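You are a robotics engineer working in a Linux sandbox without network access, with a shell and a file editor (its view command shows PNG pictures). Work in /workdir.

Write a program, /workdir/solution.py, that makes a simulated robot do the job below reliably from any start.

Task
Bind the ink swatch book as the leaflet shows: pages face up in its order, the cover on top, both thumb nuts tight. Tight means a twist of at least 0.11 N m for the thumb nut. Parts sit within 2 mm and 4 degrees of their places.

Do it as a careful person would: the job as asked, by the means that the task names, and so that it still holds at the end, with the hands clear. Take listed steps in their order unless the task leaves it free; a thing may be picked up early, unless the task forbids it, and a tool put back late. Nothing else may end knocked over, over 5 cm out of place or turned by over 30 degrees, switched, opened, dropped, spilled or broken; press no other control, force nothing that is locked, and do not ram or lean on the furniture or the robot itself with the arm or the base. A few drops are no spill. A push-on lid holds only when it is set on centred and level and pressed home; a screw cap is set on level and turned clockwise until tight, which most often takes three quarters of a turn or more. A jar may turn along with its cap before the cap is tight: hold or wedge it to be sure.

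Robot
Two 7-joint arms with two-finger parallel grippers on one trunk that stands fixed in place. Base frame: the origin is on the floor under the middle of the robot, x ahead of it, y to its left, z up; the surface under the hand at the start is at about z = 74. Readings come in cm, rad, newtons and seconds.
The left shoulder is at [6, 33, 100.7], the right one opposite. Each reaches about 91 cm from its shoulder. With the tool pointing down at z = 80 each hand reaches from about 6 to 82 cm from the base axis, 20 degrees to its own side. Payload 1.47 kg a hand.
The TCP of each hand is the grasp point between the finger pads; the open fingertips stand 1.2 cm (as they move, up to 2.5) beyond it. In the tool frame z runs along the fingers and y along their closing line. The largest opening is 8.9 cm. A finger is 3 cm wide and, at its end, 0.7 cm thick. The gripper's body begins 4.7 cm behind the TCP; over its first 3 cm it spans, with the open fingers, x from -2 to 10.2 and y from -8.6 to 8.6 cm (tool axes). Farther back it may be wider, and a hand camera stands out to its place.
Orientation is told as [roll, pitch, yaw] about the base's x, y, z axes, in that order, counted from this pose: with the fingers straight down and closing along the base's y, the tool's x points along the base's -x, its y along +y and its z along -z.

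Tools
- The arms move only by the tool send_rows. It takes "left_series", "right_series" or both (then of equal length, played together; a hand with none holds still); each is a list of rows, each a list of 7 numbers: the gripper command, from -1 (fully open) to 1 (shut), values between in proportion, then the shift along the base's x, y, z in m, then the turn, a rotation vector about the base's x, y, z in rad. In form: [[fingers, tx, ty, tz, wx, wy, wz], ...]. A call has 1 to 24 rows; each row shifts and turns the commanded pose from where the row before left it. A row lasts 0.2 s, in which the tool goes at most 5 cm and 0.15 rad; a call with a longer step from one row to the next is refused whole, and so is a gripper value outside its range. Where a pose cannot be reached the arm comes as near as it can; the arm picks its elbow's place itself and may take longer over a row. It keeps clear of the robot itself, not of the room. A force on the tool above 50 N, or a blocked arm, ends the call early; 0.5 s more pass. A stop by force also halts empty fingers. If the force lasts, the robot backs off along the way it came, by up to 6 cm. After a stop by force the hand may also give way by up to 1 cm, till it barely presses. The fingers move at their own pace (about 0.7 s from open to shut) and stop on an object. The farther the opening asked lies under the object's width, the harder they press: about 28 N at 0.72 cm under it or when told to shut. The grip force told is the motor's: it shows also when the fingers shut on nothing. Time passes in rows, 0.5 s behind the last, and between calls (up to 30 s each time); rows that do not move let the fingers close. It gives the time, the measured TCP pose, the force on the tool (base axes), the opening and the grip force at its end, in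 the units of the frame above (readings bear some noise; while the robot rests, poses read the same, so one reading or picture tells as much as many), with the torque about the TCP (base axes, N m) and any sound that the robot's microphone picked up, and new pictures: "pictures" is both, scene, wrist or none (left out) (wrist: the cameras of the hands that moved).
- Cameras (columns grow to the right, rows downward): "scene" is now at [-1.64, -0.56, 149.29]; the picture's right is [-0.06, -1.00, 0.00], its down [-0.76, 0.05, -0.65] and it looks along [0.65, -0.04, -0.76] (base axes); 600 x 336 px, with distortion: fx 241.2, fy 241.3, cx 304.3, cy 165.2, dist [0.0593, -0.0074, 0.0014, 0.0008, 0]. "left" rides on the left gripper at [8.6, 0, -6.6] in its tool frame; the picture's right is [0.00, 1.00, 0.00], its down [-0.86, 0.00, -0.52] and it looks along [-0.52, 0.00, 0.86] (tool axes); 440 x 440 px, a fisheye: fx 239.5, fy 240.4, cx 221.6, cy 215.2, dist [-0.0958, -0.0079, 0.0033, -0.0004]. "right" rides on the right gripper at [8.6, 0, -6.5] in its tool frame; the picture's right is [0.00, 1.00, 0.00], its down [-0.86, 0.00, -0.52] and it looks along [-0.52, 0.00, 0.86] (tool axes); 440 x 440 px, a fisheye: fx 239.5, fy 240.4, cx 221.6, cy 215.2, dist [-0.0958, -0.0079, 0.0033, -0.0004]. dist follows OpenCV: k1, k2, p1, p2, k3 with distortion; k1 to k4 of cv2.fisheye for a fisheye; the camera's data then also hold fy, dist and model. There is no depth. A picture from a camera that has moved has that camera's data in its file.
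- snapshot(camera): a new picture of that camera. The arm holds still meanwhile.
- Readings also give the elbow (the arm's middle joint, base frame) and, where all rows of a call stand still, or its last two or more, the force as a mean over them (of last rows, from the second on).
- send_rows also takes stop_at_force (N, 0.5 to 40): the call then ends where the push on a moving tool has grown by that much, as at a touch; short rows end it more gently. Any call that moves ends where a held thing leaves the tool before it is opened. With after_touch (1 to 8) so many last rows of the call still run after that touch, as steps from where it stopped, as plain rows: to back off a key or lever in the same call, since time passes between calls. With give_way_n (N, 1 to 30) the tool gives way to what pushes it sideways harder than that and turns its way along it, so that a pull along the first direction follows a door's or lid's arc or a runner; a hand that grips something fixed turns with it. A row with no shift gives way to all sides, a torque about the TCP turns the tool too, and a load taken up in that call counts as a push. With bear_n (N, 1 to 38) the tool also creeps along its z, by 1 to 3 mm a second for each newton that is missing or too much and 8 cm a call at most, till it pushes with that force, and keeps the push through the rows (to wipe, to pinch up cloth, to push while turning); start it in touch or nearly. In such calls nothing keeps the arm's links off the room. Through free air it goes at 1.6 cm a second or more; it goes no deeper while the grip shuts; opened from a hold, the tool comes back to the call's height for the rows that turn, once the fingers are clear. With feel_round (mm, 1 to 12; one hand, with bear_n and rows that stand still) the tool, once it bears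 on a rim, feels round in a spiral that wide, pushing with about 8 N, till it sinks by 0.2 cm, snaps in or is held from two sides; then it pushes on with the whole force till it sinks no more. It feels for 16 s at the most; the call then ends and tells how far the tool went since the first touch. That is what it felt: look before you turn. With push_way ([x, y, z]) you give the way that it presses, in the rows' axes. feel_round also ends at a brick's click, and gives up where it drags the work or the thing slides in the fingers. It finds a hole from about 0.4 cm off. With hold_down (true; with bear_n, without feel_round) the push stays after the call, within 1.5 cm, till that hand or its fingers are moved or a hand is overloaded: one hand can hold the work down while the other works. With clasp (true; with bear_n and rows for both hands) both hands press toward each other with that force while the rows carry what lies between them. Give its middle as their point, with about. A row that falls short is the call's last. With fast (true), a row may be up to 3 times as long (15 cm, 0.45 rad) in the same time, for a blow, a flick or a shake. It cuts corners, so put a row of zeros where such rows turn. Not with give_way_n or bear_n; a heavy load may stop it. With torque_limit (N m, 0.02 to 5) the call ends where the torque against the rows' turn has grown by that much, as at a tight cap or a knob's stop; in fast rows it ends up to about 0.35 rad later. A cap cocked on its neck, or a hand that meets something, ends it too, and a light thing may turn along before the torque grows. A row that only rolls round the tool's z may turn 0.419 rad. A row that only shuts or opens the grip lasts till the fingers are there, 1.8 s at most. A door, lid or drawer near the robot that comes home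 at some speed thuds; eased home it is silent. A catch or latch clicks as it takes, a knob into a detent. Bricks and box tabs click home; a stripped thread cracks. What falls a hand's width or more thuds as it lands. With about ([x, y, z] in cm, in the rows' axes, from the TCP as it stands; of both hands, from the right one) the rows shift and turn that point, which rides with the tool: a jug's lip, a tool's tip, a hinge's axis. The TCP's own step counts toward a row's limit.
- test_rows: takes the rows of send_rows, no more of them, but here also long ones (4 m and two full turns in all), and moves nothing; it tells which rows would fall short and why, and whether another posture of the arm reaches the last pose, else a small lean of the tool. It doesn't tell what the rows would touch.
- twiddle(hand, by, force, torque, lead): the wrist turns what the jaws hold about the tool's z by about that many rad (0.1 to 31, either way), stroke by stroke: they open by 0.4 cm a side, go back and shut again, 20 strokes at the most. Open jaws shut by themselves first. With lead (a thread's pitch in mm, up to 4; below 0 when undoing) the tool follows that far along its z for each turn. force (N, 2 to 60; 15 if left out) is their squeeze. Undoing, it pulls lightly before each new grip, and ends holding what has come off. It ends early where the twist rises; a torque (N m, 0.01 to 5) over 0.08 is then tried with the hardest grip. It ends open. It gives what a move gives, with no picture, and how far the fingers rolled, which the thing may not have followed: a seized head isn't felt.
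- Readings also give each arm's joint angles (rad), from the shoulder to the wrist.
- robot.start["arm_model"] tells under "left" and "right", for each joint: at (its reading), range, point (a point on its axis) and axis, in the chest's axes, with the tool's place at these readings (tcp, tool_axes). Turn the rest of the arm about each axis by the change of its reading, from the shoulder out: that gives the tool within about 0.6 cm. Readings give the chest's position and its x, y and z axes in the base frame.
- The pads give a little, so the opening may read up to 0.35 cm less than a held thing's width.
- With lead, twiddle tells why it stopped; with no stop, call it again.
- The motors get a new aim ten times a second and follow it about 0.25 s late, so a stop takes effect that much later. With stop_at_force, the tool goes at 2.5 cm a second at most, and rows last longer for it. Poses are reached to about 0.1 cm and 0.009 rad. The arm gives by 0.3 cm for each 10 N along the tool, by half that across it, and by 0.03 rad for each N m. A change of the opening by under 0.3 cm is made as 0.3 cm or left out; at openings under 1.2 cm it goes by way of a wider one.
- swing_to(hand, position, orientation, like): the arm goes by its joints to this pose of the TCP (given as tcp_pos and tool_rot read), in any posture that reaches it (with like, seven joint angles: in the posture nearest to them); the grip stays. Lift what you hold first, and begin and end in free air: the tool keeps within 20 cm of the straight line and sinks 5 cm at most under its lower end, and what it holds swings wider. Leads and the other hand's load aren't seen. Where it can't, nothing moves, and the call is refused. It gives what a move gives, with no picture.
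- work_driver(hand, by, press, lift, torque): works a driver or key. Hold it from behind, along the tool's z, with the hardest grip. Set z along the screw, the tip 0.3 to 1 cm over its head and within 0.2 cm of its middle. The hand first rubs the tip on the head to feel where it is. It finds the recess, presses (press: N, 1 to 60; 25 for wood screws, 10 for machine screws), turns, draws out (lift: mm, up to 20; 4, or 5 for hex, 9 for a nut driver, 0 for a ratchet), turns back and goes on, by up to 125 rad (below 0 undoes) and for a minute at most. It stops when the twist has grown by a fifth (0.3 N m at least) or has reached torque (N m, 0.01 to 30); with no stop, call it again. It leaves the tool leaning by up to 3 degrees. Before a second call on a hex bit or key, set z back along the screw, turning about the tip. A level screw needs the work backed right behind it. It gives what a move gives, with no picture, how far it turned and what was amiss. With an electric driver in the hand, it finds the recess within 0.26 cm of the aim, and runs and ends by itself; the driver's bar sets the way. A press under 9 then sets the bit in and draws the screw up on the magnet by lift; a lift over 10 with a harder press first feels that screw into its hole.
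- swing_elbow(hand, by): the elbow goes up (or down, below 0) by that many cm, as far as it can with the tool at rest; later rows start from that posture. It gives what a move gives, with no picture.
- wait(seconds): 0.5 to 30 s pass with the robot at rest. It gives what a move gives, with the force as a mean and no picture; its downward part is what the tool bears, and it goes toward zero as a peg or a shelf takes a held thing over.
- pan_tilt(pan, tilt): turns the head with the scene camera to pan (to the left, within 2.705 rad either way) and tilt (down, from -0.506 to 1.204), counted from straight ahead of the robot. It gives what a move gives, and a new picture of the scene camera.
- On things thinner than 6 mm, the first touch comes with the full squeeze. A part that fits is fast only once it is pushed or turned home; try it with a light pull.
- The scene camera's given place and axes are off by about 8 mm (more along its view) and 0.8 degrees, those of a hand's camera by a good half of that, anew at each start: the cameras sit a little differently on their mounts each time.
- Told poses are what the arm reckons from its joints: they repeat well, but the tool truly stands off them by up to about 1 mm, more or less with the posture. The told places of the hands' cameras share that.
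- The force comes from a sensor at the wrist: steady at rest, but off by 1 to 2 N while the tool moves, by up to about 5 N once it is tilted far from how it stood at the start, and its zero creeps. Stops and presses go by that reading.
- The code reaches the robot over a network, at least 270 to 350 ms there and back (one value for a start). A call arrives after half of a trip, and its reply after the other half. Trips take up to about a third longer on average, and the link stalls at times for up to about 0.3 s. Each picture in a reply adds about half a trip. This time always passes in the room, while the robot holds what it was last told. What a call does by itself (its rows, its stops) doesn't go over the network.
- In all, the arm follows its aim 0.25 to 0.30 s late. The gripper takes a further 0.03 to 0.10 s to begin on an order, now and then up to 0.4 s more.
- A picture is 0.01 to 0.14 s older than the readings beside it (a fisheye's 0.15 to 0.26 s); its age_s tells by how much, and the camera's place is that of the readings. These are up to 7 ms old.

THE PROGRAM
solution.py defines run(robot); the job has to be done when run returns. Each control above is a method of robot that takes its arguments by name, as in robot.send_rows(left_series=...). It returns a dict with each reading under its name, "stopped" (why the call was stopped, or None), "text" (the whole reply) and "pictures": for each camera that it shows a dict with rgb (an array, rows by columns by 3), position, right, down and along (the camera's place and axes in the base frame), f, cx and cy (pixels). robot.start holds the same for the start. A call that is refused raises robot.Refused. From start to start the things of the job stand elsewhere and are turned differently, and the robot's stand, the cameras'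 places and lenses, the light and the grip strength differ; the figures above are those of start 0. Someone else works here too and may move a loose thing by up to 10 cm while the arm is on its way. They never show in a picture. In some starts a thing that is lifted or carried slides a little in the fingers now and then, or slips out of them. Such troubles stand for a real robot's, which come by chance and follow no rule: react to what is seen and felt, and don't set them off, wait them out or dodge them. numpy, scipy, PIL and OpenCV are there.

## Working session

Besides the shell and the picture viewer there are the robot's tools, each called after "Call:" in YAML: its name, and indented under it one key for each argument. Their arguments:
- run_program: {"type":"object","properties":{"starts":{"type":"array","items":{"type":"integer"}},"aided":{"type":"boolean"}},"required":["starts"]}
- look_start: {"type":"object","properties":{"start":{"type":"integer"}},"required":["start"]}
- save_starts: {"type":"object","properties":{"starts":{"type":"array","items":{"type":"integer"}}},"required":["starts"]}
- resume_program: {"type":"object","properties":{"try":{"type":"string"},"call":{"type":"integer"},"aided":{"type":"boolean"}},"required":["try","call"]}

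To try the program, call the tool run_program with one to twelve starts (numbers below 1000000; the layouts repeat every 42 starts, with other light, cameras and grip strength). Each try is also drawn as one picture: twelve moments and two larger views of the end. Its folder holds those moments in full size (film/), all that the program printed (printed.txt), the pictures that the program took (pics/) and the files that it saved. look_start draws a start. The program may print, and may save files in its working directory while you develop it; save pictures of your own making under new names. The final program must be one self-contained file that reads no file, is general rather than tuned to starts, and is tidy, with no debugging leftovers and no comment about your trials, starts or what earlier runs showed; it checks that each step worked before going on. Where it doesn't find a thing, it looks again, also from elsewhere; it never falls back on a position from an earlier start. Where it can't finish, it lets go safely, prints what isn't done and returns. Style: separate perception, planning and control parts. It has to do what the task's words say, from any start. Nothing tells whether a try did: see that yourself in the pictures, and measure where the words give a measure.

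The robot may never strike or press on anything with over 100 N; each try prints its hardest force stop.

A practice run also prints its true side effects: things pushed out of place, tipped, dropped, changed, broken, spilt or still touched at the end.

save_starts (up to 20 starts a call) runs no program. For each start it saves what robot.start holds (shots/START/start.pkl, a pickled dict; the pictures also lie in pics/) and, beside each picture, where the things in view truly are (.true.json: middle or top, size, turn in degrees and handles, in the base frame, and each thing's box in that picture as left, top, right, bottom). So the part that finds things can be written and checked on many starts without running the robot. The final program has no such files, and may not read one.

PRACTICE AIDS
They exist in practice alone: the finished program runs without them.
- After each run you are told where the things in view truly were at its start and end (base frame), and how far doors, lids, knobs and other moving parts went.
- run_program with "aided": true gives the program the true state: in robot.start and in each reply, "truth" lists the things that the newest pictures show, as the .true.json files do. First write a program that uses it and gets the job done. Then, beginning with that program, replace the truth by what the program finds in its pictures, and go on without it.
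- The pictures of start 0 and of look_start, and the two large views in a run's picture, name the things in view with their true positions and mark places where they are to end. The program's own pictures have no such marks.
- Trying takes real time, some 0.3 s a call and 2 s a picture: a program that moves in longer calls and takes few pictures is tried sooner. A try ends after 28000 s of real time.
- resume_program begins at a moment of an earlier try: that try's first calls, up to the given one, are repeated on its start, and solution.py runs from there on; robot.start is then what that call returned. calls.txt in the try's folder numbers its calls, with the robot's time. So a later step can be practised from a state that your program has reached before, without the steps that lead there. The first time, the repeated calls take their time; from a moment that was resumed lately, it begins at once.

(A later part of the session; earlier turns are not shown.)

View /workdir/v2.png

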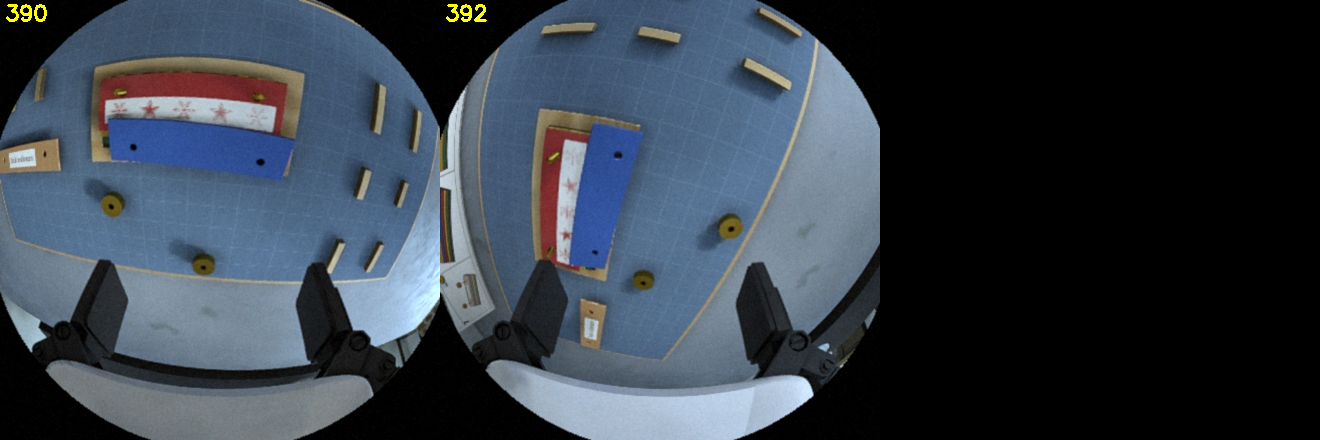

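View /workdir/v.png

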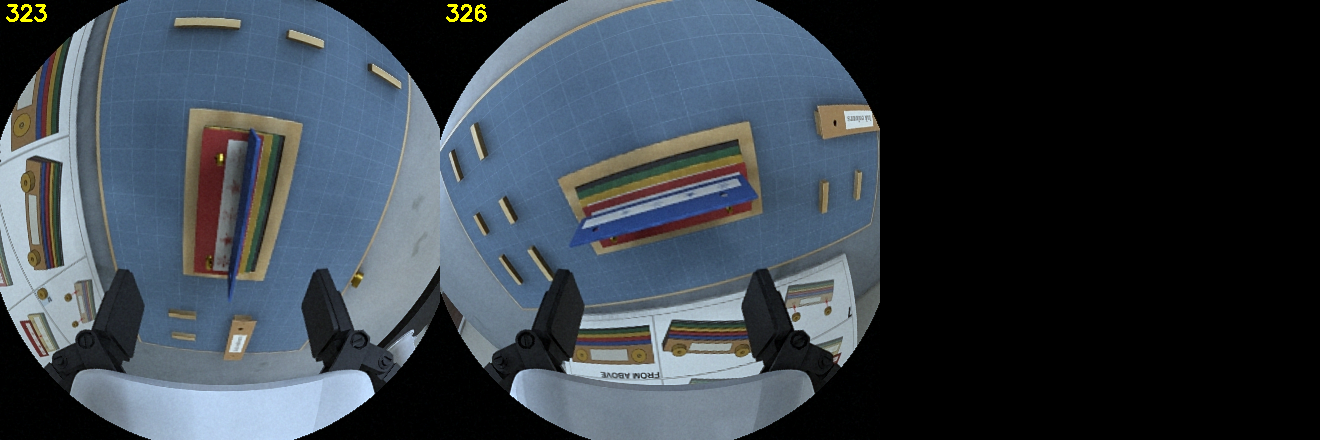

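```bash
cd /workdir/dev; wc -l src/*; cat src/f_job.py
```

```text
  188 src/a_head.py
  341 src/b_see.py
  116 src/c_nut.py
  339 src/d_plan.py
  154 src/e_arm.py
  562 src/f_job.py
 1700 total


# =============================================================================
# The job
# =============================================================================

ATTEMPTS = 16
# How far under a thing's width the fingers are sent.
SHEET_SQUEEZE, TIP_SQUEEZE, NUT_SQUEEZE, SPIN_SQUEEZE = 0.45, 0.34, 0.75, 0.5
LEAST_TWIST, AMPLE_TWIST = 0.125, 0.205  # N m, both with a margin over the 0.11 that counts as tight


class Bench:
    """Both arms and what they know of the table."""

    def __init__(self, robot):
        self.robot = robot
        self.arms = {name: Arm(robot, name) for name in ("left", "right")}
        self.at_work = set(self.arms)
        self.layout = Layout()
        self.order = None

    @property
    def reaches(self):
        return {name: arm.reach for name, arm in self.arms.items()}

    def use(self, hand):
        """One arm, with the other out of its way."""
        for other in self.at_work - {hand}:
            self.arms[other].park(self.layout)
        self.at_work = {hand}
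        return self.arms[hand]

    def hands_near(self, place):
        return sorted(self.arms, key=lambda hand: np.linalg.norm(self.arms[hand].reach.shoulder - place))

    def look_from(self, arm, place, wrist, lean=0.0):
        """A picture with the tool as near a place as may be; a wrist angle above 0 turns the camera inward."""
        place = np.asarray(place, float)
        arm.travel(pose_of(place, tool_axes(arm.reach.yaw_for(place, -arm.side * wrist), lean)), self.layout)
        return arm.look()

    def recover(self, trouble):
        """Frees the hands after a step has failed."""
        trace("TROUBLE", trouble)  # dev
        for arm in (self.arms[hand] for hand in self.at_work):
            if arm.grip < arm.opening - 0.15:
                self.let_down(arm)
            arm.follow([shifted(arm.target, 4 * Z)], pace=1)
            if isinstance(trouble, Stuck):
                arm.unwind()
            arm.set_fingers(FULL_OPENING)

    def let_down(self, arm):
        """Lowers what a hand holds till it rests on something, and lets go."""
        arm.lower(shifted(arm.target, -max(0.0, self.layout.headroom(arm.target, arm.opening) - 0.1) * Z), 4)
        arm.set_fingers(arm.opening + 1)

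    def set_aside(self, arm, load):
        """Puts what a hand holds down on the mat, to be taken afresh."""
        arm.travel(plan_setting_aside(arm.target, load, arm.reach, self.layout), self.layout)
        self.let_down(arm)

    def persist(self, step, *arguments):
        """Repeats a step till it gives a result."""
        reason = "it would not go"
        self.layout.mishaps = 0
        for _ in range(ATTEMPTS):
            try:
                result = step(*arguments)
                if result:
                    return result
            except (Trouble, ValueError, cv2.error) as trouble:  # the last two: a picture with too little to fit
                reason = trouble
                self.layout.mishaps += 1
                with suppress(Trouble):
                    self.recover(trouble)
        raise Trouble(reason)

    def withdraw(self):
        for arm in self.arms.values():
            arm.park(self.layout)
            arm.set_fingers(FULL_OPENING)
        return True

    # ---- Getting to know the table

    def get_bearings(self):
        self.persist(self.find_board)
        for hand in self.arms:
            self.persist(self.calibrate_camera, hand)
            self.order = self.order or self.persist(self.read_order)
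            self.survey([hand])
            self.persist(self.feel_height, hand)

    def find_board(self):
        """Finds the binding frame from high above, from one place after another."""
        for arm in self.arms.values():
            arm.swing_home()
        for (x, y), arm in product(((48, 24), (58, 14), (42, 12), (58, 36)), self.arms.values()):
            arm.move(inverse(arm.board) @ pose_of((x, y * arm.side, 100), tool_axes(0.4 * arm.side)))
            frame = find_frame([arm.look()], (30, 45), 1.5)
            if frame is not None:
                board = arm.board @ levelled(frame, 0.0)
                for each in self.arms.values():
                    each.board = board
                return True
        raise Trouble("the binding board is not in sight")

    def calibrate_camera(self, hand):
        arm = self.use(hand)
        stances = ((2.3, 0), (1.2, -0.35), (1.2, 0.5), (0, 0), (-1.2, 0.3), (-2.0, 0))
        arm.mount, board = calibrate([self.look_from(arm, (0, 0, 8), wrist, lean) for wrist, lean in stances])
        arm.board = arm.board @ board
        trace("calibrated", hand, arm.board[:3, 3], yaw_of(arm.board), arm.mount[:3, 3])  # dev
        return True

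    def feel_height(self, hand):
        """Corrects the heights that a camera tells by a light touch on the mat."""
        arm = self.use(hand)
        arm.set_fingers(2.0)
        touches = (pinch(spot, tool_axes(arm.reach.yaw_for(spot, -1.2 * arm.side)), arm.opening)
                   for spot in self.layout.free_spots(Rect(0, 6.0, 6.0), -4 * X))
        touch = next((pose for pose in touches if arm.reach.slack(pose) > 1), None)
        if touch is None:
            raise Trouble("there is no bare mat to touch")
        arm.travel(touch, self.layout)
        if arm.lower(shifted(touch, 0.7 * Z), 4, pace=0.5) or not arm.lower(shifted(touch, -0.8 * Z), 3, pace=0.07):
            raise Trouble("the mat is not at the height that the pictures tell")
        error = pose_of((arm.tool[2, 3] - touch[2, 3]) * Z)
        camera = inverse(arm.board) @ camera_pose(self.robot.snapshot(camera=hand)["pictures"][hand])
        arm.board, arm.mount = arm.board @ error, inverse(camera) @ error @ camera @ arm.mount
        trace("felt", hand, error[2, 3], arm.board[2, 3], arm.read("ft_force"))  # dev
        arm.rise(3)
        arm.set_fingers(FULL_OPENING)
        return True

    def overviews(self, hand):
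        arm = self.use(hand)
        arm.set_fingers(FULL_OPENING)
        return [self.look_from(arm, (x, y * arm.side, 15), wrist, 0.25)
                for x, y, wrist in ((0, 5, 0.6), (2, 20, 0.8), (-10, 20, 1.2), (-14, 4, 0.6))]

    def survey(self, hands):
        """Notes the loose sheets and nuts on these hands' sides of the table."""
        for hand in hands:
            views, layout = self.overviews(hand), self.layout
            side = self.arms[hand].side
            for sheet in (sheet for sheet in PAGES + [COVER] if sheet not in layout.bound):
                pose = find_sheet(views, sheet, (BOARD.x, 15 * side, RISER_Z), (26, 26), layout.drawings())
                if pose is not None and (pose[1, 3] * side > -3 or sheet not in layout.sheets):
                    self.note_sheet(sheet, pose)
            seen = [place for place in spot_nuts(views, layout.not_nuts()) if place[1] * side > -3]
            layout.nuts = seen + [place for place in layout.nuts if place[1] * side < 0
                                  and all(np.linalg.norm(place - other) > 2 for other in seen)]
            trace("survey", hand, {s.name: p[:3, 3] for s, p in layout.sheets.items()}, layout.nuts)  # dev

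    def note_sheet(self, sheet, pose):
        pose = self.layout.sheets[sheet] = settled_sheet(pose)
        if abs(pose[2, 3] - RISER_Z - SHEET_THICKNESS) < 0.5 and outside(FRAME, pose[:3, 3]) > 3:
            self.layout.risers.setdefault(sheet, levelled(pose, RISER_Z))
        return pose

    def read_order(self):
        """The pages from the bottom up, as the leaflet shows them."""
        for (y, lean), hand in product(((0, -0.6), (-10, -0.6), (-18, -0.5), (6, -0.4)), self.arms):
            reading = read_leaflet(self.look_from(self.use(hand), (-4, y, 19), 2.4, lean))
            if reading:
                order, self.layout.leaflet = reading
                return order
        raise Trouble("the leaflet cannot be read")


class SheetWork:
    """Puts one sheet onto the posts."""

    def __init__(self, bench, sheet):
        self.bench, self.layout, self.sheet = bench, bench.layout, sheet
        self.width = sheet.outline.depth  # between the fingers
        self.place = self.layout.place_of(sheet)
        self.balked = False  # whether the last try to take it has failed

    def attempt(self):
        """Brings the sheet one move nearer to its place; tells whether it is there."""
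        pose = self.locate()
        if self.balked and abs(pose[2, 0]) > STEEP and not self.threaded(pose):
            self.shove(pose)
        elif not self.threaded(pose):
            self.balked = True
            move = plan_sheet_move(self.sheet, pose, self.bench.reaches, self.layout.without(self.sheet))
            trace("plan", self.sheet.name, move.hand, move.cost, pose[:3, 3], pose[2, :2], move.hold[:3, 3], move.hold[:3, 2], move.goal[:3, 3])  # dev
            arm, self.width = self.bench.use(move.hand), span(self.sheet, move.hold)
            pose = self.lay(arm, self.pick(arm, pose, move.hold), move.goal)
        if self.threaded(pose) and not self.seated(pose):
            self.press_down()
        elif self.threaded(pose):
            del self.layout.sheets[self.sheet]
            self.layout.bound.append(self.sheet)
        return self.sheet in self.layout.bound

    def threaded(self, pose):
        holes = carry(pose, holes_of(self.sheet))
        misses = (holes - list(POSTS.values()))[:, :2]
        return np.linalg.norm(misses, axis=1).max() < 0.22 and holes[:, 2].max() < POST_TIP_Z - 0.1

    def seated(self, pose):
        return np.all(carry(pose, holes_of(self.sheet))[:, 2] < self.place[2, 3] + 0.45)

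    def sighting(self, view, guess):
        """The sheet's pose as a close picture shows it against the binding frame, or None."""
        pose = track_sheet([view], self.sheet, guess)
        if pose is None or outside(FRAME, pose[:3, 3]) > 0:
            return pose
        error = sighting_error(view, [(pose, grown(self.sheet.outline, 0.2))])
        trace("sighting", (inverse(error) @ pose)[:3, 3], difference(inverse(error) @ pose, guess), error[:3, 3])  # dev
        return inverse(error) @ pose

    def locate(self):
        """The sheet's pose from close by; if it has gone from where it was, the table is searched."""
        if self.sheet not in self.layout.sheets or self.layout.mishaps % 4 == 3:
            self.bench.survey(self.bench.arms)
        last = self.layout.sheets.pop(self.sheet, None)
        if last is not None:
            arm = self.bench.use(self.bench.hands_near(last[:3, 3])[0])
            arm.set_fingers(FULL_OPENING)
            for wrist in (-0.4, -1.8, 2.5):  # a leaning sheet shows edge-on from one side
                view = self.bench.look_from(arm, (*last[:2, 3], 10), wrist)
                pose = refind_sheet(view, self.sheet, last, self.layout.drawings())
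                if pose is not None:
                    pose = track_sheet([view, self.bench.look_from(arm, (*pose[:2, 3], 8), 1.4)], self.sheet, pose)
                if pose is not None:
                    return self.note(pose)
        raise Trouble(f"the {self.sheet.name} sheet is not in sight")

    def note(self, pose):
        noted = self.bench.note_sheet(self.sheet, pose)
        return pose if self.threaded(pose) else noted

    def pick(self, arm, pose, hold):
        """Takes the sheet by its long edges; gives the tool's pose in the sheet's axes."""
        arm.travel(pose @ hold, self.layout)
        arm.set_fingers(self.width + SHEET_PLAY)
        arm.move(shifted(pose @ hold, 2 * Z))
        latest = self.sighting(arm.look(), pose)
        if latest is None or np.any(gap(latest, pose) > (0.7, 0.2)):
            raise Trouble(f"the {self.sheet.name} sheet has moved")
        tool = self.note(pose @ levelled(inverse(pose) @ latest, 0.0)) @ hold
        arm.move(shifted(tool, 1.3 * Z))
        touched = arm.lower(tool, 5)
        if touched and arm.tool[2, 3] > tool[2, 3] + 0.2:
            raise Trouble("the fingers met something on the way down")
        if self.layout.without(self.sheet).headroom(tool, self.width + SHEET_PLAY) < 0.45:
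            self.pinch_up(arm)
        else:
            arm.take(self.width, SHEET_SQUEEZE)
        return hold @ inverse(tool) @ arm.tool

    def pinch_up(self, arm):
        """Feels for the surface under a sheet and closes in gently, lest the fingertips ride up on it."""
        arm.lower(shifted(arm.target, -0.75 * Z), 3, pace=0.07)
        arm.follow([shifted(arm.target, (tip_depth(self.width) - tip_depth(arm.opening) - 0.1) * Z)])
        for play in (TIP_SQUEEZE, 0):
            arm.set_fingers(self.width + play)
        arm.take(self.width, TIP_SQUEEZE)

    def held(self, arm, hold):
        """The pose of the sheet in the fingers."""
        pose = self.sighting(arm.look(), arm.tool @ inverse(hold)) if arm.holds(self.width) else None
        if pose is None:
            raise Trouble(f"the {self.sheet.name} sheet has slipped")
        return pose

    def lay(self, arm, hold, goal):
        """Carries the sheet to a pose, lets go and gives the pose that it is then seen in."""
        del self.layout.sheets[self.sheet]
        try:
            arm.rise(1.5, pace=0.8)
            self.balked = False
            arm.travel(goal @ hold, self.layout)
            if self.threaded(goal):
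                hold = self.thread(arm, hold)
        except Trouble as trouble:
            if arm.holds(self.width) and not isinstance(trouble, Stuck):
                self.bench.set_aside(arm, self.sheet.outline)
            raise
        else:
            down = goal @ hold
            arm.lower(shifted(down, max(0.0, 0.1 - self.layout.headroom(down, self.width)) * Z), 6)
        finally:
            self.layout.sheets[self.sheet] = levelled(arm.tool @ inverse(hold), RISER_Z)
        arm.set_fingers(self.sheet.outline.depth + SHEET_PLAY)
        arm.rise(3, pace=1)
        arm.set_fingers(FULL_OPENING)
        pose = self.sighting(arm.look(), levelled(goal, goal[2, 3]))
        if pose is None:
            raise Trouble(f"the {self.sheet.name} sheet is not where it was laid")
        return self.note(pose)

    def thread(self, arm, hold):
        """Lines the sheet up over the posts and lowers it onto their tips; gives the hold as it then is."""
        over = levelled(self.place, POST_TIP_Z + 0.6)
        arm.move(shifted(over @ hold, 0.5 * Z))
        for _ in range(8):
            hold, former = inverse(flattened(self.held(arm, hold))) @ arm.tool, hold
            if tilt_of(hold @ pose_of(axes=TOOL_DOWN)) > 0.55 or arm.reach.slack(over @ hold) < -0.4:
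                break
            arm.move(over @ hold, pace=0.5)
            if np.any(gap(hold, former) > (0.5, 0.1)):
                continue
            arm.lower(levelled(self.place, POST_TIP_Z - 0.5) @ hold, 4, pace=0.12)
            if self.threaded(self.held(arm, hold)):
                return hold
            arm.move(over @ hold, pace=0.5)
        raise Trouble(f"the {self.sheet.name} sheet does not go onto the posts")

    def shove(self, pose):
        """Pushes a sheet that leans on the posts along its length, so that it comes to lie flatter."""
        self.balked = False
        hand, start, shift = plan_shove(self.sheet, pose, self.bench.reaches, self.layout.without(self.sheet))
        trace("shove", hand, pose[:3, 3], pose[2, :2], start[:3, 3], shift)  # dev
        arm = self.bench.use(hand)
        arm.travel(start, self.layout)
        arm.set_fingers(SHOVE_OPENING)
        if arm.lower(start, 4):
            raise Trouble("the fingers met something on the way down")
        arm.lower(shifted(start, shift), 3, pace=0.4)
        self.layout.sheets[self.sheet] = shifted(pose, difference(arm.tool, start)[0])
        arm.move(shifted(arm.target, -0.7 * unit(shift)))
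        arm.rise(5, pace=1)

    def press_down(self):
        """Pushes a sheet that hangs on the posts down between them."""
        arm = self.bench.use(self.bench.hands_near(POST_X * X)[0])
        spot = np.array([POST_X, 0, self.place[2, 3]])
        push = pinch(spot, tool_axes(arm.reach.yaw_for(spot, 0), min(0.6, turning_lean(POST_X * X, arm.reach))), 2.0)
        arm.travel(push, self.layout)
        arm.set_fingers(2.0)
        arm.lower(shifted(push, -0.3 * Z), 4, pace=0.15)
        arm.rise(3)


class NutWork:
    """Puts a thumb nut onto one post and tightens it."""

    def __init__(self, bench, name):
        self.bench, self.layout, self.name = bench, bench.layout, name
        self.post = POSTS[name]
        self.seat = len(self.layout.bound) * SHEET_THICKNESS + NUT_FOOT
        self.height = THREAD_TOP_Z + NUT_FOOT  # of the nut's middle
        self.hand = min(bench.hands_near(self.post), key=lambda hand: turning_lean(self.post, bench.reaches[hand]))
        self.layout.nuts.sort(key=lambda place: -place[1] * self.post[1])

    def attempt(self):
        """Brings a nut one step nearer to being tight on the post; tells whether it is."""
        if self.name not in self.layout.capped:
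            self.fetch()
        return self.name in self.layout.capped and self.screw_down()

    def locate(self):
        """The pose of a loose nut from close by; it is no longer listed in the layout."""
        if not self.layout.nuts:
            self.bench.survey(self.bench.arms)
        if not self.layout.nuts:
            raise Trouble("no loose nut is in sight")
        place = self.layout.nuts.pop(0)
        arm = self.bench.use(self.bench.hands_near(place)[0])
        arm.set_fingers(FULL_OPENING)
        sightings = []
        for _ in range(7):
            view = self.bench.look_from(arm, (*place[:2], 4.6), (-1.6, 0.2, 2.0)[len(sightings)])
            spots = [spot for spot in spot_nuts([view], self.layout.not_nuts()) if np.linalg.norm(spot - place) < 13
                     and all(np.linalg.norm(spot - other) > 2 for other in self.layout.nuts)]
            if not spots:
                break
            spot = min(spots, key=lambda spot: np.linalg.norm(spot - place))
            place, sightings = (place, sightings + [(view, spot)]) if np.linalg.norm(spot - place) < 3 else (spot, [])
            if len(sightings) == 3:
                pose = measure_nut(*zip(*sightings))
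                if pose is not None:
                    trace("nut", pose[:3, 3], pose[:3, 2])  # dev
                    return settled_nut(pose, self.layout)
                place, sightings = spot, []
        raise Trouble("a nut is not where it was seen")

    def fetch(self):
        """Sets a nut on the post, or else stands it upright where it can be taken there."""
        nut, reaches = self.locate(), self.bench.reaches
        for name, post in POSTS.items():
            if np.linalg.norm((nut[:3, 3] - post)[:2]) < 0.6 and abs(nut[2, 2]) > 0.9:
                return self.layout.capped.append(name)
        hands = self.bench.hands_near(nut[:3, 3])
        for hand in (hands[0], self.hand):
            grasp = plan_nut_to_post(nut, self.post, reaches[hand], self.layout)
            if grasp:
                _, lean, tool = grasp
                return self.carry(self.bench.use(hand), nut, tool, self.set_on_post, lean)
        for hand in hands:
            righting = plan_righting(nut, reaches[hand], self.layout)
            if righting:
                _, tool, lean = righting
                goal = plan_staging(nut, tool, lean, hand, reaches, self.layout)
                trace("stage", hand, tool[:3, 2], reaches[hand].wrist(tool), carry(inverse(tool), nut[:3, 3]), lean, goal[:3, 3])  # dev
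                return self.carry(self.bench.use(hand), nut, tool, self.set_on_mat, goal)
        raise Trouble("a nut lies where the fingers cannot take it")

    def carry(self, arm, nut, tool, put, *how):
        """Takes the nut and puts it somewhere; unless that is the post, notes where it is left."""
        try:
            put(arm, self.pick(arm, nut, tool), *how)
        except Trouble as trouble:
            if arm.holds(2 * NUT_RADIUS) and not isinstance(trouble, Stuck):
                self.bench.set_aside(arm, NUT_OUTLINE)
            raise
        finally:
            if self.name not in self.layout.capped:
                self.layout.nuts.insert(0, carry(arm.tool, 2 * Z) * [1, 1, 0])

    def pick(self, arm, nut, tool):
        """Takes and lifts the nut; gives its middle in tool axes."""
        arm.travel(tool, self.layout)
        arm.set_fingers(NUT_OPENING)
        arm.move(shifted(tool, 2.2 * Z))
        seen = track_nut(arm.look(), nut, (1, 1, abs(nut[2, 2]) < 0.99))
        if seen is None or np.linalg.norm((seen - nut[:3, 3])[:2]) > 0.6:
            raise Trouble("the nut has moved")
        if arm.lower(tool, 4) and arm.tool[2, 3] > tool[2, 3] + 0.3:
            raise Trouble("the fingers met something on the way down")
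        arm.take(2 * NUT_RADIUS, NUT_SQUEEZE)
        held = carry(inverse(arm.tool), nut[:3, 3]) * [1, 0, 1]
        arm.rise(2, pace=0.8)
        return held

    def set_on_mat(self, arm, _, goal):
        arm.travel(goal, self.layout)
        arm.move(shifted(goal, 1.2 * Z), pace=1.5)
        arm.lower(goal, 4, pace=0.15)
        arm.set_fingers(NUT_OPENING)
        arm.rise(3, pace=1)
        arm.travel(arm.reach.tool_at(arm.reach.coordinates(arm.target) * [1, 1, 1, 0, 0, 1]), self.layout)
        if arm.wrist_folded:
            arm.unwind()

    def set_on_post(self, arm, held, lean):
        """Presses the held nut over the post's tip, feeling for it if need be."""
        yaws = stroke_yaws(self.post, lean, arm.reach)
        axes = tool_axes(yaws[max(0, len(yaws) // 2 - 12)], lean)
        over = pose_of(self.post + (POST_TIP_Z + NUT_FOOT + 0.3) * Z - axes @ held, axes)
        arm.travel(over, self.layout)
        arm.move(shifted(over, 0.35 * Z), pace=0.5)
        arm.move(shifted(over, -self.offset_in_fingers(arm, held)))
        arm.bear_down(5)
        trace("borne", carry(arm.tool, held), arm.read("ft_force"))  # dev
        self.height = THREAD_TOP_Z + NUT_FOOT
        if carry(arm.tool, held)[2] > self.height + 0.05:
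            arm.bear_down(8, feel_round=3)
        trace("set on", [], carry(arm.tool, held), arm.read("ft_force"))  # dev
        arm.set_fingers(NUT_OPENING)  # before any lifting, since the book would come along
        self.layout.capped.append(self.name)
        self.hand = arm.name if lean == 0 else self.hand

    def offset_in_fingers(self, arm, held):
        """How far the held nut is from where the arm has it; a picture tells that best across its line of sight."""
        view, expected = arm.look(), carry(arm.tool, held)
        seen = track_nut(view, pose_of(expected), (1, 1, 0))
        if seen is None or np.linalg.norm(seen - expected) > 0.22 or not arm.holds(2 * NUT_RADIUS):
            raise Trouble("the nut has slipped")
        seen = carry(inverse(sighting_error(view, self.layout.book())), seen)
        axes = arm.tool[:3, :3]
        return axes @ ((seen - expected) @ axes * [0.3, 0.9, 0])

    @staticmethod
    def lead(angle):
        return angle * THREAD_PITCH / (2 * np.pi)

    def screw_down(self):
        """Runs the nut down the post stroke by stroke and tightens it; tells whether it is tight on the cover."""
        arm = self.bench.use(self.hand)
        lean = turning_lean(self.post, arm.reach)
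        yaws = stroke_yaws(self.post, lean, arm.reach)
        quick = dict(spin=0.41) if lean == 0 else {}
        every = 4 if lean == 0 else 1

        def stroke():
            return [nut_hold(self.post + (self.height - self.lead(yaws[0] - yaw)) * Z, yaw, lean, bite=0.2)
                    for yaw in yaws]

        arm.travel(stroke()[0], self.layout)
        self.height = np.clip(self.seen_height(arm), self.seat, self.height)
        arm.set_fingers(NUT_OPENING)
        if arm.lower(stroke()[0], 4):
            raise Trouble("the fingers met something on the way down")
        for _ in range(int(1.2 / self.lead(yaws[0] - yaws[-1]))):
            arm.take(2 * NUT_RADIUS, SPIN_SQUEEZE)
            stiff = arm.follow(stroke()[every::every], torque_limit=0.09, **quick)
            turned = self.wind_back(arm, stroke(), every, **quick)
            self.height = max(self.seat, self.height - self.lead(turned))
            arm.move(stroke()[0])
            if stiff or self.height == self.seat:
                if self.tighten(arm, stroke()):
                    arm.set_fingers(NUT_OPENING)
                    arm.rise(2.5, pace=0.8)
                    return min(self.height, self.seen_height(arm)) < self.seat + 0.3
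                self.wind_back(arm, stroke(), every, **quick)
        raise Trouble("the nut does not come tight")

    @staticmethod
    def reached(arm, stroke):
        """The number of the pose in a stroke that the hand has come to."""
        return int(np.argmin([gap(pose, arm.target)[1] for pose in stroke]))

    def wind_back(self, arm, stroke, every, **options):
        """Opens the fingers and turns them back to the start of a stroke; gives the angle."""
        arm.set_fingers(NUT_OPENING)
        last = self.reached(arm, stroke)
        arm.move(stroke[last])
        arm.move(*stroke[last::-every], stroke[0], **options)
        return last * gap(stroke[0], stroke[1])[1]

    def tighten(self, arm, stroke):
        """Turns the nut with the hardest grip, in the end step by step; tells whether it bore enough twist."""
        arm.rest()
        zero = arm.twist
        arm.take(2 * NUT_RADIUS, 2 * NUT_RADIUS)
        if not arm.follow(stroke[1:-10], torque_limit=0.11):
            return False
        twists = [0.0, 0.0]
        for pose in stroke[self.reached(arm, stroke) + 1:][:28]:
            arm.follow([pose])
            twists = sorted(twists + [arm.twist - zero])[-2:]
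            trace("twist", arm.twist - zero, arm.read("gripper_force"))  # dev
            if min(twists) > AMPLE_TWIST:
                break
        return min(twists) > LEAST_TWIST

    def seen_height(self, arm):
        """How high the nut on the post is in a picture from where the hand is."""
        arm.set_fingers(FULL_OPENING)
        seen = track_nut(arm.look(), pose_of(self.post + self.height * Z), (0, 0, 1))
        if seen is None:
            self.layout.capped.remove(self.name)
            self.layout.nuts.insert(0, self.post)
            raise Trouble("the nut is not on its post")
        return seen[2]


def run(robot):
    bench = Bench(robot)
    undone = [f"the {sheet.name} sheet is not on the posts" for sheet in PAGES + [COVER]]
    undone += [f"the {name} nut is not tight" for name in POSTS]
    try:
        bench.get_bearings()
        for sheet in bench.order + [COVER]:
            bench.persist(SheetWork(bench, sheet).attempt)
            undone.remove(f"the {sheet.name} sheet is not on the posts")
        checkpoint(bench)  # dev
        for name in POSTS:
            bench.persist(NutWork(bench, name).attempt)
            undone.remove(f"the {name} nut is not tight")
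    except Trouble as trouble:
        print(f"Stopped, as {trouble}. Not done: {'; '.join(undone)}.")
    with suppress(Trouble):
        bench.persist(bench.withdraw)
```

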